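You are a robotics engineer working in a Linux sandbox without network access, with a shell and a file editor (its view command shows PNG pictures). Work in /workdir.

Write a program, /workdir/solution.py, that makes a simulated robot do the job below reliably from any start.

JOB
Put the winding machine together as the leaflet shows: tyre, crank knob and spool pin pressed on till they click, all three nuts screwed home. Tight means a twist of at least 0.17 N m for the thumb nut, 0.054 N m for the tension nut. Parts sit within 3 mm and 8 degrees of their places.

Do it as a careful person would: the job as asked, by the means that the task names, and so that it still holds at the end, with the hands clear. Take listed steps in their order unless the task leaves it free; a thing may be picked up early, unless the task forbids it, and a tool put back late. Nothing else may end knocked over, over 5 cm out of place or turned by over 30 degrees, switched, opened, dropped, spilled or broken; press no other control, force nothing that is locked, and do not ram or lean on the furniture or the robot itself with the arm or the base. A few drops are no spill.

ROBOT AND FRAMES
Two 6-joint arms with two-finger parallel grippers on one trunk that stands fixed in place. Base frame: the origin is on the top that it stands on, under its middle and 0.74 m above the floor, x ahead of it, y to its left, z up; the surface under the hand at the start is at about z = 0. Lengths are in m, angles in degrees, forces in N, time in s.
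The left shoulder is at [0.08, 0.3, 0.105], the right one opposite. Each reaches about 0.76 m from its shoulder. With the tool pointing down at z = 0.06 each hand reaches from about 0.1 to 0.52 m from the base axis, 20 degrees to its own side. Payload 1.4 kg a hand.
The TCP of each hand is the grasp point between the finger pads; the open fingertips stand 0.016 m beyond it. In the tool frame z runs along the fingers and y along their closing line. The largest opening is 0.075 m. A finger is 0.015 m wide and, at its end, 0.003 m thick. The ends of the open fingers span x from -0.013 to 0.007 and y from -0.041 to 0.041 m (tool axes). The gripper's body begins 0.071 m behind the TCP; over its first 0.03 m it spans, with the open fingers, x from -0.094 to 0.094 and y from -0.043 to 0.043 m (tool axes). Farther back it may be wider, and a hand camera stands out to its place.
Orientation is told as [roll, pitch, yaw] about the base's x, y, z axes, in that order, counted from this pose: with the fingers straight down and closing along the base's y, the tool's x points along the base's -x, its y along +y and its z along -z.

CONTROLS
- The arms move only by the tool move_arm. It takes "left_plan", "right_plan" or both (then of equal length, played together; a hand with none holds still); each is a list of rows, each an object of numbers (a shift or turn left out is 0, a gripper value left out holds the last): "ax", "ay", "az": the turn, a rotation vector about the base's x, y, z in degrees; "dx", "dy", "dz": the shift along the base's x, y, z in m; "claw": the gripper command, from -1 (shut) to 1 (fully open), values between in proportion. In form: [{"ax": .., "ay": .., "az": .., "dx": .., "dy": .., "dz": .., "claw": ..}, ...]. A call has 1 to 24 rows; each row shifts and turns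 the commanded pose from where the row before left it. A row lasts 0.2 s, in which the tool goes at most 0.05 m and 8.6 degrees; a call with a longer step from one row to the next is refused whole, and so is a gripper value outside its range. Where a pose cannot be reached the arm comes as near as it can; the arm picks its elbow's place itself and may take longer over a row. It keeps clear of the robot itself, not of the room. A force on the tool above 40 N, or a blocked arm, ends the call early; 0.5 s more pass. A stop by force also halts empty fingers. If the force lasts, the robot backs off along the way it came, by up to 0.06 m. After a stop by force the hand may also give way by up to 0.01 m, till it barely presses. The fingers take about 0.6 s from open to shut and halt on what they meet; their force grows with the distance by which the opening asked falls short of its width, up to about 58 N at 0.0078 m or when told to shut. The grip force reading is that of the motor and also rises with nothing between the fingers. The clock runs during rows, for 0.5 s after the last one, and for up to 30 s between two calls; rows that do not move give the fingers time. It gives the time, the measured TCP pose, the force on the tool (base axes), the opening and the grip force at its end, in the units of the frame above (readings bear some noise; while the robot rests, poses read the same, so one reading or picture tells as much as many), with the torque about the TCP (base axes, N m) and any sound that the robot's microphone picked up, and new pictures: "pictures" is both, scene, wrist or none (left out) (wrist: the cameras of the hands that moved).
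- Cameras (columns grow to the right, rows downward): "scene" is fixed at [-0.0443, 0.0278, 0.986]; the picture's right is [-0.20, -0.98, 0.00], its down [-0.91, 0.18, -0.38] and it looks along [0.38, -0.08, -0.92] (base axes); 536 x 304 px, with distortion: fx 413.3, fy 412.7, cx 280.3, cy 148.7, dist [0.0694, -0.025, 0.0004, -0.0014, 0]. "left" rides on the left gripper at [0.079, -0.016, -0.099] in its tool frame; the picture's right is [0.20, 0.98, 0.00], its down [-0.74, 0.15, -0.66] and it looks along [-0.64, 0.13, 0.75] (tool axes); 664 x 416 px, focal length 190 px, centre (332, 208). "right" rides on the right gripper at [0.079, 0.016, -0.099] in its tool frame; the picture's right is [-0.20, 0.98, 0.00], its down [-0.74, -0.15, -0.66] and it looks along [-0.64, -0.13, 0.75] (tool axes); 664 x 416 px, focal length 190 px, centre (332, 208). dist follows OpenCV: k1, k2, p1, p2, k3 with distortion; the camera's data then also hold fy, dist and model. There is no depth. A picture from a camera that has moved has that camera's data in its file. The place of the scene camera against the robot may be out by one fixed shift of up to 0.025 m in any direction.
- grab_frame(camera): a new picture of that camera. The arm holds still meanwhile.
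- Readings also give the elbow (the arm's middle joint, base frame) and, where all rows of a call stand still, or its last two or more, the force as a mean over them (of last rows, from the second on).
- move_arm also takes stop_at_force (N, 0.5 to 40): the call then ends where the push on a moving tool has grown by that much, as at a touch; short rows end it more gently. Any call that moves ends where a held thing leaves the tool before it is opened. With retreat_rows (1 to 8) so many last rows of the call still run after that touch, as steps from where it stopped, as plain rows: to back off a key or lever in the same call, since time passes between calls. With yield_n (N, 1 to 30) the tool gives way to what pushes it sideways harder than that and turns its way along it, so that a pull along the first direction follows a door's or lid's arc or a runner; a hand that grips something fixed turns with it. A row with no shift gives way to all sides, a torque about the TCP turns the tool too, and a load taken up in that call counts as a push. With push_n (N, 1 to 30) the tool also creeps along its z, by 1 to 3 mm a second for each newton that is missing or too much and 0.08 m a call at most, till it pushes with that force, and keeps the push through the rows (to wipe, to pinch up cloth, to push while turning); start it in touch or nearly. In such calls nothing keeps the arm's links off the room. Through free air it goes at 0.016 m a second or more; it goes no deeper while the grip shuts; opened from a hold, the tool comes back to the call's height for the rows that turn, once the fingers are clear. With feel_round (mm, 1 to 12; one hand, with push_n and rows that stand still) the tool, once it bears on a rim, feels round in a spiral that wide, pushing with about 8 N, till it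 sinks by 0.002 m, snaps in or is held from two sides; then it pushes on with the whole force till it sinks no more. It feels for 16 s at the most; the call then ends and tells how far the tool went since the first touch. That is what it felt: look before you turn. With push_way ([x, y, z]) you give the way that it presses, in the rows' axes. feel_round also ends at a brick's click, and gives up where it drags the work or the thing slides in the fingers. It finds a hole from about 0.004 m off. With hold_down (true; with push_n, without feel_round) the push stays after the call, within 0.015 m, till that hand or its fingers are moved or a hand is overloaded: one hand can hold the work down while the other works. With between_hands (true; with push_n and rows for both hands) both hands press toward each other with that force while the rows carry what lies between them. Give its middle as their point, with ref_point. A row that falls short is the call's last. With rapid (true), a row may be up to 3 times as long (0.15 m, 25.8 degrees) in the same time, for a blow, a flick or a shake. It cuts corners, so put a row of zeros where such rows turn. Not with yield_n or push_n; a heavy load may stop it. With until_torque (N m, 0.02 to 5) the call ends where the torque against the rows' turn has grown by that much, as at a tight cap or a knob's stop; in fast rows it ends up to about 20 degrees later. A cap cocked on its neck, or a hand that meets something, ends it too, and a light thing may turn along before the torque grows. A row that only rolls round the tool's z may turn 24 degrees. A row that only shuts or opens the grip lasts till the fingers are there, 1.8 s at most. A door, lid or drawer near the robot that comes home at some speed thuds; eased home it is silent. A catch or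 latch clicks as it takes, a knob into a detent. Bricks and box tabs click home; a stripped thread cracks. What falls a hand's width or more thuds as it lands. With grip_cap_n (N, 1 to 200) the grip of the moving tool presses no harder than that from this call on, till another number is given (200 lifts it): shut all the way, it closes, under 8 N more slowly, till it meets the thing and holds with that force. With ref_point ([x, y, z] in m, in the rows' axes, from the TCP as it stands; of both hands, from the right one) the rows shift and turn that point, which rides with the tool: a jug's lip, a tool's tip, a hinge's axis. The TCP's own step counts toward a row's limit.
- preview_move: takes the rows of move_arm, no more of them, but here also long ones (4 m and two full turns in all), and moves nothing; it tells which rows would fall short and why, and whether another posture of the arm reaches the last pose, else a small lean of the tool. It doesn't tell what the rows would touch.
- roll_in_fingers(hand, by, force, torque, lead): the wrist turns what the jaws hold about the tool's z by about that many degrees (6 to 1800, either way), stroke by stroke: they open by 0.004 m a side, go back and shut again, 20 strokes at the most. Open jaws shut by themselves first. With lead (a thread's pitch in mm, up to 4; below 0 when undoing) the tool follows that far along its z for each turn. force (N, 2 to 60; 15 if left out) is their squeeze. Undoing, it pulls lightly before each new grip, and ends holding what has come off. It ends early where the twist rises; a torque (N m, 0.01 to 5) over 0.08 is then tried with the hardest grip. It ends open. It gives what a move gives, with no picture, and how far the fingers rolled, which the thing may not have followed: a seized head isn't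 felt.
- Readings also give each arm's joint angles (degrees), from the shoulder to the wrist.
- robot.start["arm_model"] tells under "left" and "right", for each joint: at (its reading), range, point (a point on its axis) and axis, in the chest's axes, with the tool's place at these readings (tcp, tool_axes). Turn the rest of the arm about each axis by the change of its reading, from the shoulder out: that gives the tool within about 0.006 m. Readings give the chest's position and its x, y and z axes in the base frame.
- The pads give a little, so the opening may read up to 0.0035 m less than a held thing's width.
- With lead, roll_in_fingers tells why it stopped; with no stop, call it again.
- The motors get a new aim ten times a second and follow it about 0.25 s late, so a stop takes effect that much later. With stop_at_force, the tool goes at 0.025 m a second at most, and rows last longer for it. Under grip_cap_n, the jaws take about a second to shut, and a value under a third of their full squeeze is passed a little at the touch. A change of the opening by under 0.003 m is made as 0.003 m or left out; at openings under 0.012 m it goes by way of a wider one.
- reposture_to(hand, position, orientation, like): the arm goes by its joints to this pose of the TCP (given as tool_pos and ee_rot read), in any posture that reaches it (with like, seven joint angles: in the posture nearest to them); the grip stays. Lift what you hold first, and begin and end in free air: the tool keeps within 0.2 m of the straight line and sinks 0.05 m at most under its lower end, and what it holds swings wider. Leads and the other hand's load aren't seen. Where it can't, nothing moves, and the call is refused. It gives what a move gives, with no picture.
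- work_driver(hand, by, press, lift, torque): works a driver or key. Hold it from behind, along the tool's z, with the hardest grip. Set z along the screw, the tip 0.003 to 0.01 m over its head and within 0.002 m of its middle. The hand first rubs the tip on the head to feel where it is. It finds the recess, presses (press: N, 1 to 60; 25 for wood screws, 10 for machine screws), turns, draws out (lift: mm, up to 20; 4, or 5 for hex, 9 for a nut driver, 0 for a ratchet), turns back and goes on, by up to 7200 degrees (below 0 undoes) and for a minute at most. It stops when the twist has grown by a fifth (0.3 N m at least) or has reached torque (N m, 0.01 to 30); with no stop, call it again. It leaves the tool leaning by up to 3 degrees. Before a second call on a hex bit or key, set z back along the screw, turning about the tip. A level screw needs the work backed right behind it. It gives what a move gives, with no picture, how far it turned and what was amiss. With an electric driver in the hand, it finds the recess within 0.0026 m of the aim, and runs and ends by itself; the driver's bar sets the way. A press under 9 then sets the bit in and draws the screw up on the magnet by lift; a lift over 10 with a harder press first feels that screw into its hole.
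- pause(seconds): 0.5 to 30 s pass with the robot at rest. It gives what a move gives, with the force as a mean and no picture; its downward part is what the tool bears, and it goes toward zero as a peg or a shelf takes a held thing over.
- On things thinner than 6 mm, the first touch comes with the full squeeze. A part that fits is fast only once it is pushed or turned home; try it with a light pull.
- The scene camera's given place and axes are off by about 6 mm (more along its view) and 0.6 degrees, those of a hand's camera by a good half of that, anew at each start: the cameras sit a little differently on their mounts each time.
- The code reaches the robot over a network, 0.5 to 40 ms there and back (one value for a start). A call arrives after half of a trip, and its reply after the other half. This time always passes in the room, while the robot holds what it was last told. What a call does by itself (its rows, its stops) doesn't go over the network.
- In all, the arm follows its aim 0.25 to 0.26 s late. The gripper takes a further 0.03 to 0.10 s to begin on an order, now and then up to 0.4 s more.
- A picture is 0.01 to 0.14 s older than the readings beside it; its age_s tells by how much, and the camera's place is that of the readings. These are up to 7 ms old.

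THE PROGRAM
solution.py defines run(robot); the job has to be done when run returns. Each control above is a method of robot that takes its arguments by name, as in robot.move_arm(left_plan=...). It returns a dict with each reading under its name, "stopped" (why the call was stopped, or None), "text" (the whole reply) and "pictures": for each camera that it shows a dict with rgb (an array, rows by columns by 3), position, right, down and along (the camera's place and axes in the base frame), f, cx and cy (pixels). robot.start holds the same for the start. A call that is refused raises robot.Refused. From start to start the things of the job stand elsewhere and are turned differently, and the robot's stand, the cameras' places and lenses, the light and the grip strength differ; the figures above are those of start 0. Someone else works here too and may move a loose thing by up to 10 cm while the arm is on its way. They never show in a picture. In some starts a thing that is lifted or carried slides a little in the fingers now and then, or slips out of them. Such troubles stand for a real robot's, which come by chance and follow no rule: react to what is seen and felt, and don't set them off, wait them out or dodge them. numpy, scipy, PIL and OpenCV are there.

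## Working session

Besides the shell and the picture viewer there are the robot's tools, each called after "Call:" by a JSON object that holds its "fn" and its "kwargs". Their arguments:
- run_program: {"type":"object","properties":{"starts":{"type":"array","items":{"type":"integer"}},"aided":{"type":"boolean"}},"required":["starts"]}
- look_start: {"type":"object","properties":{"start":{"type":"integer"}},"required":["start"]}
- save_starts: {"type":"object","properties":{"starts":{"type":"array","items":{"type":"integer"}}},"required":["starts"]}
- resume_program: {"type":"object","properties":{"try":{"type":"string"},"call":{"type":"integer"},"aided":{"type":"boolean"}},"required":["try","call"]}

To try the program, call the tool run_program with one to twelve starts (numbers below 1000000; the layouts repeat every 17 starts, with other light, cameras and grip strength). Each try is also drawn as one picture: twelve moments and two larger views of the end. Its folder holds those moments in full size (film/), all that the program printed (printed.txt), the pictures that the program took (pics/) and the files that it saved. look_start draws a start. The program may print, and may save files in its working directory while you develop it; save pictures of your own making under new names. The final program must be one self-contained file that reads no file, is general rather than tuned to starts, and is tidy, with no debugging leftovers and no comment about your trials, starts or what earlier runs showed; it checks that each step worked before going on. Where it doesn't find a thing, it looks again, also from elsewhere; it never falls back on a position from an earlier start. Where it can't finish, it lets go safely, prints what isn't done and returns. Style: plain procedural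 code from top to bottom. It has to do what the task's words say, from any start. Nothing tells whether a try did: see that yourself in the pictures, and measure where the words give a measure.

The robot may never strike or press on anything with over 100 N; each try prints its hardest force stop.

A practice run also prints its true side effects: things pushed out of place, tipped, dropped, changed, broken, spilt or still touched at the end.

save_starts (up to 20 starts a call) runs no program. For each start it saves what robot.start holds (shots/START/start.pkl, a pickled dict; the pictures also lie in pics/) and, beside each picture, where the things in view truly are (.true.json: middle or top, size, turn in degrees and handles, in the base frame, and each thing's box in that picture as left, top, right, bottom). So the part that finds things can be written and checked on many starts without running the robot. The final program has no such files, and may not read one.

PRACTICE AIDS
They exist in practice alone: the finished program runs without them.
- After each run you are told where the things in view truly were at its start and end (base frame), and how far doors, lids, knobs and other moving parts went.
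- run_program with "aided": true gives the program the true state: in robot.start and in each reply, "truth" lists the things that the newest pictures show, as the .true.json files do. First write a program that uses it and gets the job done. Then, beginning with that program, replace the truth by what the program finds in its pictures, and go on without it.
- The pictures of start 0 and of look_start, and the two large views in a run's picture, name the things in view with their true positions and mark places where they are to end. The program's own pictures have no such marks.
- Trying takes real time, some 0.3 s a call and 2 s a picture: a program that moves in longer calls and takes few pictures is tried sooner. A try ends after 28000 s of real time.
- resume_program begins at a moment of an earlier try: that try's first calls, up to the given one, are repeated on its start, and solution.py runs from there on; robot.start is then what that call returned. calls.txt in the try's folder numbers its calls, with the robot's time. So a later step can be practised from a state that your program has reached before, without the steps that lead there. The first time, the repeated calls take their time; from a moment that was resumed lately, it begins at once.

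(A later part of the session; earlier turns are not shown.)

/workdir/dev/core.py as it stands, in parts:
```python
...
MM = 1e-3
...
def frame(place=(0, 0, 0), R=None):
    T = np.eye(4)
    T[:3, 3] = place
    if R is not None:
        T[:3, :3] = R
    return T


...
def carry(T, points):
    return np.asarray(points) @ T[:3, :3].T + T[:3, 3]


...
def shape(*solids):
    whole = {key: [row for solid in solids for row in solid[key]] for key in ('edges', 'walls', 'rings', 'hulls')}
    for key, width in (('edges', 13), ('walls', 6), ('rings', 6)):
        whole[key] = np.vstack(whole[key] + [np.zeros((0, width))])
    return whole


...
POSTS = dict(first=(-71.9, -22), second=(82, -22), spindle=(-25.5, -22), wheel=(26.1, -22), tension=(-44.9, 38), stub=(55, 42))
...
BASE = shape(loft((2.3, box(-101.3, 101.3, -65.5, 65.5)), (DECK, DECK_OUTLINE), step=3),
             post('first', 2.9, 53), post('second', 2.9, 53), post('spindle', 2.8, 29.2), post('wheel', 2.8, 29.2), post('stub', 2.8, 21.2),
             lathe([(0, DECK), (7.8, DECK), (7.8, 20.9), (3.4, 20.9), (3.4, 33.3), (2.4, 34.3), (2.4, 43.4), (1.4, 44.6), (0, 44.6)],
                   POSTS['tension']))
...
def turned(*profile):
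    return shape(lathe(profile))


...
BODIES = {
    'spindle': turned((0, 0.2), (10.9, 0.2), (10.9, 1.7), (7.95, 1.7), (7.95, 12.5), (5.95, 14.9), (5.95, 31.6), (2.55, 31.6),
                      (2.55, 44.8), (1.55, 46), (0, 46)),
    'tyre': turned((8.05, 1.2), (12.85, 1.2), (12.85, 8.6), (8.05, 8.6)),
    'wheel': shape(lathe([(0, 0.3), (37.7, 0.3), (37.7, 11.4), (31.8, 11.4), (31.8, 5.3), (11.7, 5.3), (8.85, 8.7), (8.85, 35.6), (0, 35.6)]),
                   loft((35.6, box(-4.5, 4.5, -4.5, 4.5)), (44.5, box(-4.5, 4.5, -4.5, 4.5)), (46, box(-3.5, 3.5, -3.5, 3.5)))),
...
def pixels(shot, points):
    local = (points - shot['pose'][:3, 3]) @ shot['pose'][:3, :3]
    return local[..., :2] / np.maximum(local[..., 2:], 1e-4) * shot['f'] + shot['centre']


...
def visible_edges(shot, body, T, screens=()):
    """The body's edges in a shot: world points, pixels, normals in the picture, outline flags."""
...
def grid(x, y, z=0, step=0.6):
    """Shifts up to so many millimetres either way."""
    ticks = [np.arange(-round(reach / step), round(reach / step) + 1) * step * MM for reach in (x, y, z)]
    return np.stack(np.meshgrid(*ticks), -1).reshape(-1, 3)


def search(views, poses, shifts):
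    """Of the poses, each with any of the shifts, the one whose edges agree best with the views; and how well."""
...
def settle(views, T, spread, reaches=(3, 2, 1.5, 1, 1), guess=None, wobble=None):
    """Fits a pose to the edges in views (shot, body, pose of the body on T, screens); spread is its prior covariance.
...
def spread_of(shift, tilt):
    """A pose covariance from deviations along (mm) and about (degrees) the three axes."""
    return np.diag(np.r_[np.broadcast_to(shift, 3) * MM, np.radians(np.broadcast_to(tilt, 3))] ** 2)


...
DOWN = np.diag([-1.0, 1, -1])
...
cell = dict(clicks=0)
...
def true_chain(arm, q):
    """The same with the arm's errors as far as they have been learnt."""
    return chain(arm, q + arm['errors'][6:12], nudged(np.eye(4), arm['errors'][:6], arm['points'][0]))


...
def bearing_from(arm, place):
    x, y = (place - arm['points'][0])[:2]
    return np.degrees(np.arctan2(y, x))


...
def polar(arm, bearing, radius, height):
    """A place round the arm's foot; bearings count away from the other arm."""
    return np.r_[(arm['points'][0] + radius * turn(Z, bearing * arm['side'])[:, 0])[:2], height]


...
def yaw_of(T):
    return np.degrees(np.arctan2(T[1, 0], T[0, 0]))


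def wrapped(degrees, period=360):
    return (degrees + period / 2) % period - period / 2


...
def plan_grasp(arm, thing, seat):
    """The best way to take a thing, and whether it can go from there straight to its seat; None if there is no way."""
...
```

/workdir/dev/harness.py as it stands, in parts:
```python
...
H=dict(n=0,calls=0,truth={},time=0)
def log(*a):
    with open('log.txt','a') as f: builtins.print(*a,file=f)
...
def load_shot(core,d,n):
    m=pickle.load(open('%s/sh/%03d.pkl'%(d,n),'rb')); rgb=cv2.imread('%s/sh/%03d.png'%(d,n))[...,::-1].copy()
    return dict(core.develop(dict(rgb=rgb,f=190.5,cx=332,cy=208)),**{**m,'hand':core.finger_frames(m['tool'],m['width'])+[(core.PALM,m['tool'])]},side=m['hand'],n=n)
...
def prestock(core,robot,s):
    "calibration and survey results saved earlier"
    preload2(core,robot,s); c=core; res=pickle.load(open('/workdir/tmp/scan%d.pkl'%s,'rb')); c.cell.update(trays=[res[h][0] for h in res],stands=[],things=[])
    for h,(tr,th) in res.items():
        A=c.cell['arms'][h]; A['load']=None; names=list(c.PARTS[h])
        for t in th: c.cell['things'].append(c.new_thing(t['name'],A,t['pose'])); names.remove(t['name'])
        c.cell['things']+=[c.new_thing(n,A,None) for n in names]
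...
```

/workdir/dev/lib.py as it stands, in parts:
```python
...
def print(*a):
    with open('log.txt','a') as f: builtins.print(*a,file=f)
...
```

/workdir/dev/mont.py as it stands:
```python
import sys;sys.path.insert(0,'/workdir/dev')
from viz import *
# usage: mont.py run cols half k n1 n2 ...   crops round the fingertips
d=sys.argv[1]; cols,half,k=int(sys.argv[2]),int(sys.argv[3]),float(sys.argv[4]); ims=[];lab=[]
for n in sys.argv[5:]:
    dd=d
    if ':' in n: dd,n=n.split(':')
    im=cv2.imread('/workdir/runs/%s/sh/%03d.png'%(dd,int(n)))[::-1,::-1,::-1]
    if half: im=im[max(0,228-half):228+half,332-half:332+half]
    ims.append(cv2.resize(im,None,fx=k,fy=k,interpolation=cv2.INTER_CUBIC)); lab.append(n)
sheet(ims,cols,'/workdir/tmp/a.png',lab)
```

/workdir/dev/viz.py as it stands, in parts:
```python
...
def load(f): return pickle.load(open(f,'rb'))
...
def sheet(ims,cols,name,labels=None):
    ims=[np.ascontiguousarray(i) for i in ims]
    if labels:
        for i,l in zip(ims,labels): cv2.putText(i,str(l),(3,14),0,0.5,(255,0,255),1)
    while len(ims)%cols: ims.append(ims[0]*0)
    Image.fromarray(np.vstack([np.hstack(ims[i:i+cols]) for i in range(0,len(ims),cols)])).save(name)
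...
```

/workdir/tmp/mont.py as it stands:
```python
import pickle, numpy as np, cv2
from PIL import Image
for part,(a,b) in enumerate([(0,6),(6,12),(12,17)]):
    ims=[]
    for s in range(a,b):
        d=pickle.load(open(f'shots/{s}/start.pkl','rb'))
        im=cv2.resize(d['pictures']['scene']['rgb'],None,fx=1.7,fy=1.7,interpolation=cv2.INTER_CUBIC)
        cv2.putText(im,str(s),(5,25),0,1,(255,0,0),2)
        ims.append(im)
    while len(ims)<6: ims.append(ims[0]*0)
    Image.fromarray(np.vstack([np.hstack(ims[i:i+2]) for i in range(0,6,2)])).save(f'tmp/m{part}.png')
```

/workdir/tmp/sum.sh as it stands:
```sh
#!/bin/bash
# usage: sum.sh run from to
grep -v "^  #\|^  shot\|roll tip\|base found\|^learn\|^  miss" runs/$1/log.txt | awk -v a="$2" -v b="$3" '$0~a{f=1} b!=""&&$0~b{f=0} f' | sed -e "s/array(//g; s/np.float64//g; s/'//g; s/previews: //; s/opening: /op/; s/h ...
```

```bash
cd /workdir; tmp/sum.sh 024_start5 "===== thumb" "===== spindle" | head -30;  tmp/sum.sh 024_start16 "READY" "===== spindle" | grep -v "HELD\|^TRY" | head -50; grep -A8 OVERTIGHTEN runs/024_start5/log.txt runs/024_start3/log.txt -h | grep -v "roll tip" | cut -c1-200; grep -h "crack\|heard" runs/024_start*/log.txt | sed 's/.*heard/heard/' | sort | uniq -c
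```

```text
===== thumb nut sim 122 real 112 cpu 4 rss 158
LOOK thumb nut [(0.46, [ 267.2, -260.6, 11. ]), 0), (0.46, [ 267.2, -260.6, 10.9]), 0)] true [ 267. -260. 13.] t0 [ 301. -332. 13.] t0
PICK thumb nut merit 0.30 [ 0.7 0.2 -0.2] {cost: 0.0, d1.0, lean: 0.0, op37.8, hv20.0, room: 4.5, rise: -1.9, elbow: 51.8, 1.0} yaw 15
 HELD merit 0.52 found 0.68 [ 1.5 -0.1 19. ] axis [-2.7 -0. ]
 HELD merit 0.48 found 0.60 [ 1.4 -0.3 19. ] axis [-2.6 -0.3]
TRY thumb nut (0, 0) start [-0.1 0.8 -0.1 0.1 -0. -0.1]
 pushed to 5.6 (want < 8.8 of 11.4) [-0. 0. 5.6 0. -0.2 -0. ]
OVERTIGHTEN thumb nut roll -90.55
SEEN thumb nut merit 0.58 [ 0.4 0. -0.8] true [-72. -22.] y-63 t0 z[42, 56] [ 159. -338.] y10 t0 z[6, 20]
===== thumb nut sim 249 real 253 cpu 5 rss 158
LOOK thumb nut [(0.06, [ 276.9, -362.8, 10.6]), 32), (0.04, [ 303.8, -360.4, 9.7]), 34)] true [167. 36. 49.] t0 [ 352. -297. 13.] t0
SEEK thumb nut (35,) [(0.74, [ 352., -298., 13.])), (0.5, [ 352., -299., 13.])), (0.11, [ 276., -374., 6.])), (0.11, [302., 110., 7.]))] true [167. 36. 49.] t0 [ 352. -297. 13.] t0
LOOK thumb nut [(0.49, [ 352.7, -298.4, 10.7]), 0), (0.49, [ 352.7, -298.4, 10.7]), 0)] true [167. 36. 49.] t0 [ 352. -297. 13.] t0
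PICK thumb nut merit 0.30 [ 1.1 -0.2 -0.4] {cost: 0.0, d1.0, lean: 0.0, op37.8, hv20.0, room: 4.5, rise: -2.3, elbow: 116.5, 1.0} yaw 0
 HELD merit 0.60 found 0.70 [ 0.7 -0.3 18.8] axis [-1.7 -0.2]
 HELD merit 0.45 found 0.59 [ 0.6 -0.3 19.1] axis [-2.1 -0.4]
TRY thumb nut (0, 0) start [-0.4 0.1 2. 0.2 -0.3 0. ]
 pushed to 3.1 (want < 8.8 of 11.4) [ 0.8 0.4 3.1 0.4 -0.8 0.1]
SEEN thumb nut merit 0.61 [ 0. 0. -0.4] true [-72. -22.] y-63 t0 z[42, 56] [ 82. -22.] y43 t0 z[42, 56]
READY sim 0 real 0 cpu 0 rss 106
DRAG (-25.5, -22) [-60. 75. 0.] [-53.6 66.5 0. 0. 0. -18.1] spare -51.03 25.92 33.95
SLID [ 9.3 -11.1 0. 0. 0. -4.8] 11.77
DRAG (-71.9, -22) [-15. 15. 0.] [-15.4 9.7 0. 0. 0. -4.1] spare 11.68 28.09 30.89
SLID [-2.2 -1.5 0. 0. 0. 4.6] 28.98
SETTLED sim 48 real 42 cpu 3 rss 145
===== spacer sim 48 real 42 cpu 3 rss 145
LOOK spacer [(0.51, [ 210. , -351.5, 7.5]), 0), (0.5, [ 210. , -351.6, 6.8]), 0)] true [ 209. -354. 10.] t0 [ 463. -382. 10.] t0
PICK spacer merit 0.29 [-0.2 -0. -1. ] {cost: 0.4, d1.0, lean: 0.0, op29.3, hv21.0, room: 1.1, rise: -2.0, elbow: 37.0, 5.0} yaw -150
REST ([ 334.6, -285.7, 5.5]), (0.0), [ 0., 0., -1.]))
LOOK spacer [(0.73, [ 334.5, -286.1, 13.1]), 0)] true [ 333. -287. 16.] t0 [ 463. -382. 10.] t0
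PICK spacer merit 0.61 [0.9 1.3 0.5] {cost: 0.0, d1.0, lean: 0.0, op29.3, hv21.1, room: 4.5, rise: -2.5, elbow: 96.9, 1.0} yaw 8
 pushed to -1.4 (want < 5.0 of 39.4) [ 1.3 1.4 -1.4 1. -0.1 -0.1]
SEEN spacer merit 0.43 [ 0.8 0.4 -2.4] true [-72. -22.] y143 t0 z[14, 34] [ 348. -335.] y8 t0 z[0, 20]
===== spacer sim 116 real 110 cpu 7 rss 158
LOOK spacer [(0.53, [ 463.6, -379.6, 9. ]), 0), (0.53, [ 463.6, -379.5, 8.7]), 0)] true [163. 48. 24.] t0 [ 463. -382. 10.] t0
PICK spacer merit 0.44 [ 0.8 0.6 -0.6] {cost: 0.2, d1.0, lean: 0.0, op29.3, hv21.0, room: 4.5, rise: -0.5, elbow: 194.5, 1.0} yaw -60
 pushed to -0.9 (want < 5.0 of 39.4) [ 0.8 1.1 -0.9 0.4 -0.3 0.1]
SEEN spacer merit 0.40 [ 0. 0. -1.6] true [-72. -22.] y143 t0 z[14, 34] [ 82. -23.] y118 t0 z[14, 34]
===== bar sim 150 real 149 cpu 8 rss 158
LOOK bar [(0.8, [ 426. , -255.2, 16.5]), 0)] true [ 425. -257. 17.] t0
PICK bar merit 0.82 [-0.1 -1. -0.4] {cost: 0.3, d1.0, lean: 0.0, op44.0, hv20.0, room: 3.3, rise: -0.2, elbow: 212.5, 1.0} yaw 89
 pushed to -0.4 (want < 3.0 of 26.4) [ 0. 1.5 -0.3 0.6 -0.4 0.1]
SEEN bar merit 0.86 [-0.4 0. -0.4] true [ 6. -22.] y-1 t0 z[34, 42]
===== thumb nut sim 180 real 179 cpu 8 rss 158
LOOK thumb nut [(0.5, [ 276.3, -271.6, 9. ]), 0), (0.5, [ 276. , -271.6, 9.6]), 0)] true [ 274. -273. 13.] t0 [ 252. -327. 13.] t0
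PICK thumb nut merit 0.37 [ 1.2 -0.7 0.4] {cost: 0.0, d1.0, lean: 0.0, op37.8, hv20.0, room: 4.5, rise: -3.9, elbow: 61.8, 1.0} yaw 0
 pushed to 3.5 (want < 8.8 of 11.4) [ 1.1 0.9 3.5 1. -0.4 0.1]
SEEN thumb nut merit 0.60 [0.4 0.4 0.4] true [-72. -22.] y-19 t0 z[42, 56] [ 131. -350.] y-37 t0 z[6, 20]
===== thumb nut sim 303 real 306 cpu 9 rss 158
LOOK thumb nut [(0.54, [ 253.1, -325.6, 9.2]), 0), (0.54, [ 253.4, -325.7, 8.8]), 0)] true [163. 48. 49.] t0 [ 252. -327. 13.] t0
PICK thumb nut merit 0.34 [ 1.3 0.1 -0.3] {cost: 0.0, d1.0, lean: 0.0, op37.8, hv20.0, room: 4.5, rise: -3.7, elbow: 42.5, 1.0} yaw -15
 pushed to 2.5 (want < 8.8 of 11.4) [ 1. 1. 2.5 0.9 -0.7 0.1]
SEEN thumb nut merit 0.66 [-0.8 0.8 -1.2] true [-72. -21.] y-19 t0 z[42, 56] [ 82. -22.] y7 t0 z[42, 56]
OVERTIGHTEN thumb nut roll -90.5518469618107
  #165 t239.0 r  n1 d[0. 0. 0.] c0 {'grip_cap_n': 200}-> p[167.1  48.3  72.6] F[0 0 0] T[0.07, -0.05, 0.02] w23.1 g57  
  #166 t240.3 r  n4 d[0. 0. 0.] -> p[165.9  48.1  72.1] F[-1 -7  0] T[0.47, -0.13, 0.47] w23.1 g57  
  #167 t241.6 r  n4 d[0. 0. 0.] -> p[166.8  48.4  71.8] F[ 1 -2  1] T[-0.15, 0.14, 0.48] w23.1 g57  
  #168 t242.9 r  n4 d[0. 0. 0.] -> p[166.7  48.5  71.3] F[ 0 -3  0] T[-0.01, 0.11, 0.64] w23.3 g58  
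  #169 t244.3 r  n4 d[0. 0. 0.] -> p[166.8  48.2  70.9] F[ 0 -9 -1] T[0.29, -0.07, 0.94] w23.4 g58  
--
OVERTIGHTEN thumb nut roll -82.09806362444604
  #299 t404.1 r  n1 d[0. 0. 0.] c0 {'grip_cap_n': 200}-> p[173.6  45.8  71. ] F[1 2 0] T[0.0, 0.02, 0.0] w23.0 g53  
  #300 t405.4 r  n4 d[0. 0. 0.] -> p[173.5  45.6  71. ] F[1 0 0] T[0.03, -0.05, 0.35] w23.0 g52  
  #301 t406.8 r  n4 d[0. 0. 0.] -> p[173.8  44.7  70.6] F[ 0 -4  1] T[0.1, -0.04, 0.49] w23.4 g53  
  #302 t408.1 r  n4 d[0. 0. 0.] -> p[173.9  44.7  70.7] F[ 1 -2  0] T[-0.13, 0.1, 0.63] w23.4 g52  
  #303 t409.4 r  n4 d[0. 0. 0.] -> p[173.2  45.6  70.7] F[1 3 1] T[-0.15, 0.18, 0.7] w23.8 g54  
      6 heard: snap
```

```bash
cd /workdir; grep -n "shot\|HELD" runs/024_start1/log.txt | awk '/HELD/{print p, $0} {p=$0}' | head -4 | cut -c1-150;  grep -n "shot\|HELD" runs/024_start3/log.txt | awk '/HELD/{print p, $0} {p=$0}' | head -4 | cut -c1-150; awk '/===== thumb/{f=1} f' runs/024_start5/log.txt | grep "^  #" | awk '/until_torque/{f=1} f' | head -60 | cut -c1-170 | awk 'NR<=8||NR>=36'
```

```text
212:  shot 62 l 213:  HELD merit 0.23 found 0.36 [-10.1  -1.   31. ] axis [29.2 -0. ]
237:  shot 66 l 238:  HELD merit 0.28 found 0.44 [-6.4 -1.1 31.2] axis [12.6 -0.6]
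262:  shot 70 l 263:  HELD merit 0.28 found 0.42 [-2.3  0.4 31.9] axis [12.   0.1]
288:  shot 74 l 289:  HELD merit 0.29 found 0.42 [-1.2  0.4 31.7] axis [12.1  0.2]
73:  shot 21 l 74:  HELD merit 0.46 found 0.68 [-14.8  -0.3  29. ] axis [32.7 -0.7]
97:  shot 25 l 98:  HELD merit 0.47 found 0.59 [-1.1 -0.6 32. ] axis [ 0.5 -0.3]
101:  shot 26 l 102:  HELD merit 0.44 found 0.59 [-1.4 -0.5 32.4] axis [ 0.5 -0.5]
134:  shot 31 l 135:  HELD merit 0.68 found 0.76 [-1.5 -0.4 15.6] axis [ 0.8 -0.2]
  #125 t149.2 r  n5 d[0. 0. 0.] {'until_torque': 0.07}-> p[171.6  51.4  74.8] F[1 0 2] T[-0.02, -0.08, 0.08] w23.7 g22  
  #126 t150.1 r  n1 d[0. 0. 0.] c32 -> p[169.6  51.1  72.4] F[ 0 -1 -1] T[-0.03, -0.05, -0.02] w31.6 g0  
  #127 t152.8 r  n11 d[0. 0. 0.] c32 -> p[166.2  52.4  68.6] F[0 3 2] T[0.01, 0.06, -0.06] w31.7 g0  
  #128 t153.6 r  n1 d[ 1.  -3.8  4.7] -> p[167.   48.2  74.5] F[0 1 0] T[0.0, 0.02, -0.04] w31.6 g0  
  #129 t154.7 r  n1 d[0. 0. 0.] c0 {'grip_cap_n': 12}-> p[166.7  48.   74.2] F[ 0 -2 -1] T[-0.03, -0.03, -0.04] w23.7 g16  
  #130 t157.8 r  n9 d[0. 0. 0.] {'until_torque': 0.07}-> p[172.9  51.   73.3] F[0 1 0] T[0.17, -0.14, 0.09] w23.7 g16  
  #131 t160.5 r  n10 d[0. 0. 0.] c32 -> p[167.1  49.2  73.9] F[ 1  1 -1] T[0.03, 0.05, -0.05] w31.6 g0  
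  #132 t161.8 r  n1 d[0. 0. 0.] c0 {'grip_cap_n': 12}-> p[167.6  48.2  73.4] F[-1  0  0] T[-0.03, -0.03, -0.02] w24.1 g9  
  #160 t230.0 r  n9 d[0. 0. 0.] {'until_torque': 0.07}-> p[165.5  50.3  73.2] F[0 3 2] T[-0.05, 0.04, -0.09] w23.9 g10 stopped in row 3 (right hand): the torque grew by t
  #161 t231.6 r  n4 d[0. 0. 0.] c32 -> p[165.1  49.3  72.1] F[0 2 1] T[0.02, 0.03, -0.04] w31.9 g0  
  #162 t232.3 r  n1 d[ 2.5 -0.8  2. ] -> p[167.1  48.4  73.1] F[1 4 0] T[-0.02, -0.02, 0.0] w31.9 g0  
  #163 t233.7 r  n1 d[0. 0. 0.] c0 {'grip_cap_n': 40}-> p[167.4  47.9  73. ] F[-1  2 -1] T[-0.15, -0.05, -0.02] w23.5 g34  
  #164 t237.7 r  n23 d[0. 0. 0.] {'until_torque': 0.25}-> p[166.9  48.4  72.5] F[-1  0  0] T[0.08, -0.01, -0.02] w23.4 g34 stopped in row 8 (right hand): the torque grew 
  #165 t239.0 r  n1 d[0. 0. 0.] c0 {'grip_cap_n': 200}-> p[167.1  48.3  72.6] F[0 0 0] T[0.07, -0.05, 0.02] w23.1 g57  
  #166 t240.3 r  n4 d[0. 0. 0.] -> p[165.9  48.1  72.1] F[-1 -7  0] T[0.47, -0.13, 0.47] w23.1 g57  
  #167 t241.6 r  n4 d[0. 0. 0.] -> p[166.8  48.4  71.8] F[ 1 -2  1] T[-0.15, 0.14, 0.48] w23.1 g57  
  #168 t242.9 r  n4 d[0. 0. 0.] -> p[166.7  48.5  71.3] F[ 0 -3  0] T[-0.01, 0.11, 0.64] w23.3 g58  
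  #169 t244.3 r  n4 d[0. 0. 0.] -> p[166.8  48.2  70.9] F[ 0 -9 -1] T[0.29, -0.07, 0.94] w23.4 g58  
  #170 t245.7 r  n4 d[0. 0. 0.] -> p[165.9  49.8  71. ] F[-1 -1 -1] T[0.0, -0.01, 0.65] w23.7 g58  
  #171 t247.0 r  n4 d[0. 0. 0.] -> p[166.4  48.2  70.5] F[-1 -8  1] T[0.15, -0.09, 0.49] w23.5 g58  
  #172 t248.2 r  n1 d[0. 0. 0.] c32 -> p[167.1  48.4  72.4] F[ 0  0 -1] T[0.01, 0.0, 0.06] w31.5 g0  
  #173 t249.3 r  n2 d[ 0.4 -0.2 22. ] -> p[166.9  48.1  91.6] F[-2 -6 -3] T[0.05, -0.02, 0.05] w31.5 g0  
  #175 t252.8 r  n14 d[ 144.6 -379.1  -16.5] c60 -> p[ 312.6 -329.2   79.7] F[3 0 1] T[0.0, 0.04, 0.03] w59.5 g0  
  #177 t255.8 r  n12 d[ 1.1 -5.7 -4.7] -> p[ 313.4 -336.5   72.8] F[-3  2 -2] T[-0.02, -0.03, -0.02] w59.5 g0  
  #179 t258.7 r  n11 d[-217.3  225.9   63.4] c0 -> p[  96.2 -107.2  138.8] F[1 0 0] T[0.02, -0.03, 0.01] w0.0 g42  
  #181 t261.1 r  n9 d[ 27.5 -12.3  -3.3] c0 -> p[ 123.1 -124.1  133.2] F[-1 -3 -4] T[0.05, -0.03, -0.05] w0.0 g41  
  #183 t262.8 r  n5 d[ 94.2 -63.5   0.7] c0 -> p[ 217.1 -187.1  133.7] F[-4 -2 -3] T[0.06, 0.02, 0.05] w0.0 g40  
  #185 t264.3 r  n5 d[  37.6 -111.4   -0.2] c0 -> p[ 254.6 -297.5  133.3] F[1 1 0] T[0.07, 0.04, 0.06] w0.0 g41  
  #187 t266.7 r  n9 d[ -4.5 -33.4   1.7] c0 -> p[ 252.6 -330.   136.2] F[2 0 1] T[0.05, 0.02, -0.01] w0.0 g41  
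  #189 t269.9 r  n13 d[-32.6 -79.4  -1.7] c0 -> p[ 218.9 -409.9  134.1] F[ 0  0 -1] T[-0.02, 0.0, 0.05] w0.0 g41  
  #191 t271.0 r  n3 d[109.4 -12.5  -0.5] c0 -> p[ 327.7 -424.8  134.9] F[-6  2 -3] T[-0.04, 0.0, 0.0] w0.0 g41  
  #193 t272.5 r  n4 d[ 26.8 127.2  -2.4] c0 -> p[ 354.2 -296.2  132. ] F[7 0 2] T[-0.04, 0.1, -0.07] w0.0 g41  
  #195 t273.8 r  n4 d[-29.4 122.3   0.7] c0 -> p[ 325.1 -172.9  131.1] F[4 1 1] T[0.08, 0.01, -0.06] w0.0 g42  
```

```bash
cd /workdir; cat > tmp/n1.py <<'E'
import sys,re; sys.path.insert(0,'/workdir/dev')
from harness import *
import core; from core import *
from viz import *
ims=[];data=[]
for run in ('024_start5','024_start16','024_start3'):
    last=None;k=0
    for l in open('runs/%s/log.txt'%run):
        m=re.match(r'  shot (\d+)',l)
        if m: last=int(m[1])
        if l.startswith('SEEN thumb'):
            sh=load_shot(core,'runs/'+run,last); post=POSTS['first' if k==0 else 'second']; k+=1
            base=settle([(sh,BASE,np.eye(4),sh['hand'])],sh['base'][-1],spread_of((4,4,3),(.7,.7,1.5)),(2,1.5,1,1))[0]
            T=base@frame(np.r_[post,41.6]*MM); data.append((sh,T))
            uv=pixels(sh,carry(T,np.r_[0,0,7]*MM)); u,v=uv.round().astype(int)
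            im=cv2.resize(sh['image'][v-24:v+24,u-24:u+24],None,fx=6,fy=6,interpolation=cv2.INTER_CUBIC); im2=im.copy()
            for p in visible_edges(sh,BODIES['thumb nut'],T,sh['hand'])[1]: cv2.circle(im2,tuple(((p-[u-24,v-24]+.5)*6).astype(int)),1,(255,0,255),-1)
            ims+=[im[::-1,::-1],im2[::-1,::-1]]
sheet(ims,4,'/workdir/tmp/a.png',['']*len(ims))
for r in (11.1,11.4,11.7,11.9,12.1):
    print(r,[round(np.mean([search([(sh,turned((h,0),(8.4,0),(8.4,lo),(r,lo),(r,top),(h,top)),np.eye(4),sh['hand'])],[T],grid(.6,.6,0,.3))[1] for sh,T in data]),2) for h,lo,top in((2.9,4.6,13.9),(2.9,4.6,13.2),(2.9,4.6,12.5),(2.9,5.4,13.9),(2.9,3.8,13.9),(2.9,5.4,13.2))])
E
python tmp/n1.py; python dev/mont.py 024_start1 4 50 3 62 66 70 024_start3:25 >/dev/null; cp tmp/a.png tmp/b.png; python tmp/n1.py >/dev/null; python - <<'E'
import cv2,numpy as np
a=cv2.imread('/workdir/tmp/a.png');b=cv2.imread('/workdir/tmp/b.png');w=max(a.shape[1],b.shape[1])
cv2.imwrite('/workdir/tmp/a.png',np.vstack([np.pad(x,((0,0),(0,w-x.shape[1]),(0,0))) for x in(a,b)]))
E
```

```text
11.1 [np.float64(0.5), np.float64(0.48), np.float64(0.44), np.float64(0.48), np.float64(0.51), np.float64(0.45)]
11.4 [np.float64(0.57), np.float64(0.56), np.float64(0.53), np.float64(0.56), np.float64(0.57), np.float64(0.54)]
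11.7 [np.float64(0.61), np.float64(0.6), np.float64(0.58), np.float64(0.6), np.float64(0.6), np.float64(0.6)]
11.9 [np.float64(0.6), np.float64(0.61), np.float64(0.6), np.float64(0.6), np.float64(0.6), np.float64(0.61)]
12.1 [np.float64(0.58), np.float64(0.59), np.float64(0.59), np.float64(0.58), np.float64(0.57), np.float64(0.6)]
```

View /workdir/tmp/a.png

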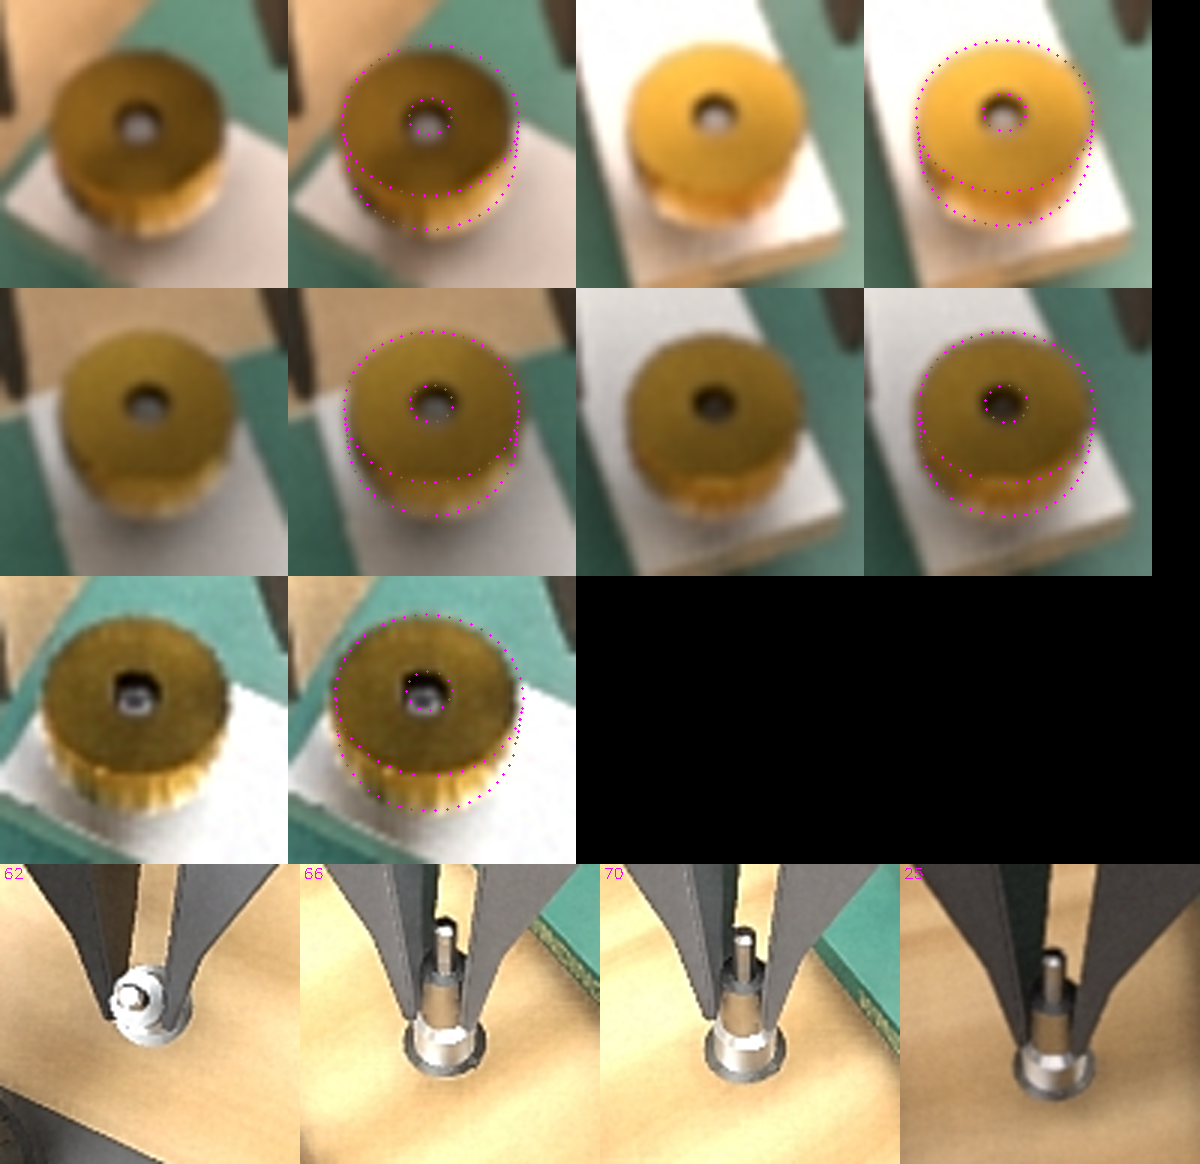

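```bash
cd /workdir; cat > tmp/u3.py <<'E'
import sys; sys.path.insert(0,'/workdir/dev')
from harness import *
import core; from core import *
core.check=check
class Fake:
    def preview_move(s,**k): return {}
s=9
f=Fake(); f.start=pickle.load(open('/workdir/shots/%d/start.pkl'%s,'rb')); H['truth']={}; prestock(core,f,s)
L,R=cell['arms']['left'],cell['arms']['right']; print(L['points'][:2]*1e3,np.degrees(L['limits']).round().tolist(), true_chain(L,L['q'])[1][0]*1e3)
name=sys.argv[1]
t=[t for t in cell['things'] if t['name']==name][0]; cell['things']=[t]
for bearing in (-110,-90,-60,-30,0,30):
  out=[]
  for r in (0.045,0.055,0.07,0.085,0.1):
    t['pose']=frame(polar(L,bearing,r,0)); o='r%.0f'%(r*1e3)
    for A in (L,R):
        w=plan_grasp(A,t,cell['places'][-1]@frame(np.r_[0,0,13]*MM))
        o+=' '+A['hand'][0]+(' -' if w is None else '(l%d y%d e%d c%.1f)'%(w['lean'],wrapped(yaw_of(w['tool']@frame(R=DOWN))-bearing_from(A,t['pose'][:3,3])),w['elbow'],w['cost']))
    out.append(o)
  print(bearing,' | '.join(out),flush=True)
E
timeout 200 python tmp/u3.py tyre
```

```text
[[ 60.1 300.   64.2]
 [ 80.1 299.8 105.1]] [[-147.0, 172.0], [-87.0, 117.0], [3.0, 174.0], [-87.0, 87.0], [3.0, 177.0], [-117.0, 117.0]] [ 60.3 301.   60.6]
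-110 r45 l - r(l25 y-1 e183 c2.2) | r55 l(l-40 y34 e-11 c3.5) r(l-5 y-121 e188 c2.0) | r70 l(l-40 y34 e0 c3.5) r(l0 y-122 e188 c0.4) | r85 l(l-35 y34 e7 c2.9) r(l0 y101 e188 c0.3) | r100 l(l-40 y50 e21 c3.6) r(l0 y86 e178 c0.3)
-90 r45 l - r(l-10 y-120 e188 c2.0) | r55 l(l-40 y45 e-9 c3.5) r(l-5 y120 e188 c2.0) | r70 l(l-40 y45 e1 c3.5) r(l0 y120 e188 c0.4) | r85 l(l-40 y45 e13 c3.5) r(l0 y-105 e189 c0.3) | r100 l(l-40 y45 e25 c3.5) r(l0 y-75 e171 c0.2)
-60 r45 l - r(l25 y2 e178 c2.2) | r55 l(l-40 y45 e-10 c3.5) r(l-10 y122 e193 c2.0) | r70 l(l-30 y45 e-7 c2.9) r(l-5 y-116 e188 c2.0) | r85 l(l-30 y45 e4 c2.9) r(l0 y-115 e188 c0.4) | r100 l(l-30 y45 e17 c2.9) r(l0 y95 e184 c0.3)
-30 r45 l - r(l30 y3 e201 c2.3) | r55 l - r(l30 y4 e204 c2.3) | r70 l(l-35 y30 e-5 c2.9) r(l25 y6 e168 c2.2) | r85 l(l-35 y30 e6 c2.9) r(l25 y-7 e181 c2.2) | r100 l(l-35 y45 e20 c3.0) r(l-10 y-126 e194 c2.0)
0 r45 l - r(l35 y4 e217 c2.8) | r55 l - r(l35 y5 e216 c2.8) | r70 l(l-30 y30 e-9 c2.9) r(l35 y6 e214 c2.8) | r85 l(l-30 y30 e2 c2.9) r(l35 y-6 e217 c2.8) | r100 l(l-30 y30 e13 c2.9) r(l35 y-5 e214 c2.8)
30 r45 l - r(l40 y3 e234 c2.9) | r55 l - r(l40 y4 e229 c2.9) | r70 l - r(l40 y5 e218 c2.9) | r85 l - r - | r100 l(l-20 y-60 e-8 c2.4) r -
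```

```bash
cd /workdir; python - <<'E'
import sys; sys.path.insert(0,'dev')
import cv2,numpy as np
from viz import *
ims=[]
for d,n,box in (('024_start9',15,(380,60,664,260)),('024_start9',14,(340,30,624,230)),('024_start6',17,(300,0,584,200)),('024_start9',11,(400,0,664,200))):
    im=cv2.imread('runs/%s/sh/%03d.png'%(d,n))[box[1]:box[3],box[0]:box[2]][::-1,::-1,::-1]
    ims.append(cv2.resize(im,(710,500),interpolation=cv2.INTER_CUBIC))
sheet(ims,2,'/workdir/tmp/a.png',['']*4)
E
```

```text
(no output)
```

View /workdir/tmp/a.png

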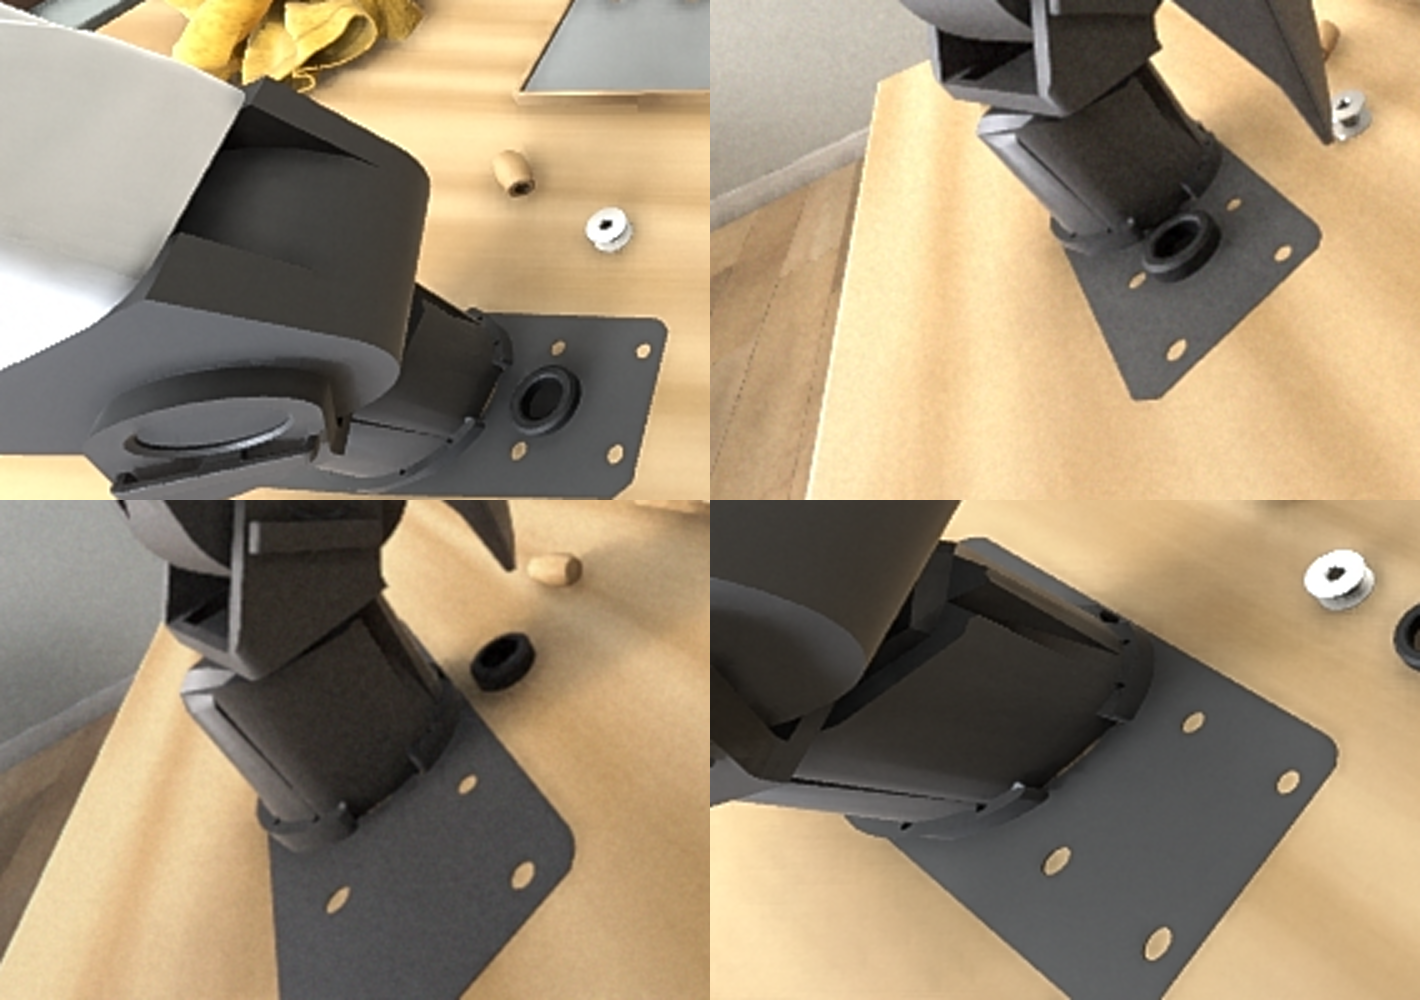

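```bash
cd /workdir; python - <<'E'
import cv2,numpy as np
ims=[cv2.imread(f) for f in ('runs/024_start9/film/03_61s.png','runs/024_start9/film/04_82s.png')]
print(ims[0].shape)
a=cv2.imread('runs/024_start9/sh/013.png')[::-1,::-1][0:140,430:630]; b=cv2.imread('runs/024_start9/sh/010.png')[::-1,::-1][0:140,60:260]
top=np.hstack(ims); low=np.hstack([cv2.resize(x,(top.shape[1]//2,int(top.shape[1]//2*.7)),interpolation=cv2.INTER_CUBIC) for x in (a,b)])
cv2.imwrite('tmp/a.png',np.vstack([top,low]))
E
```

```text
(400, 640, 3)
```

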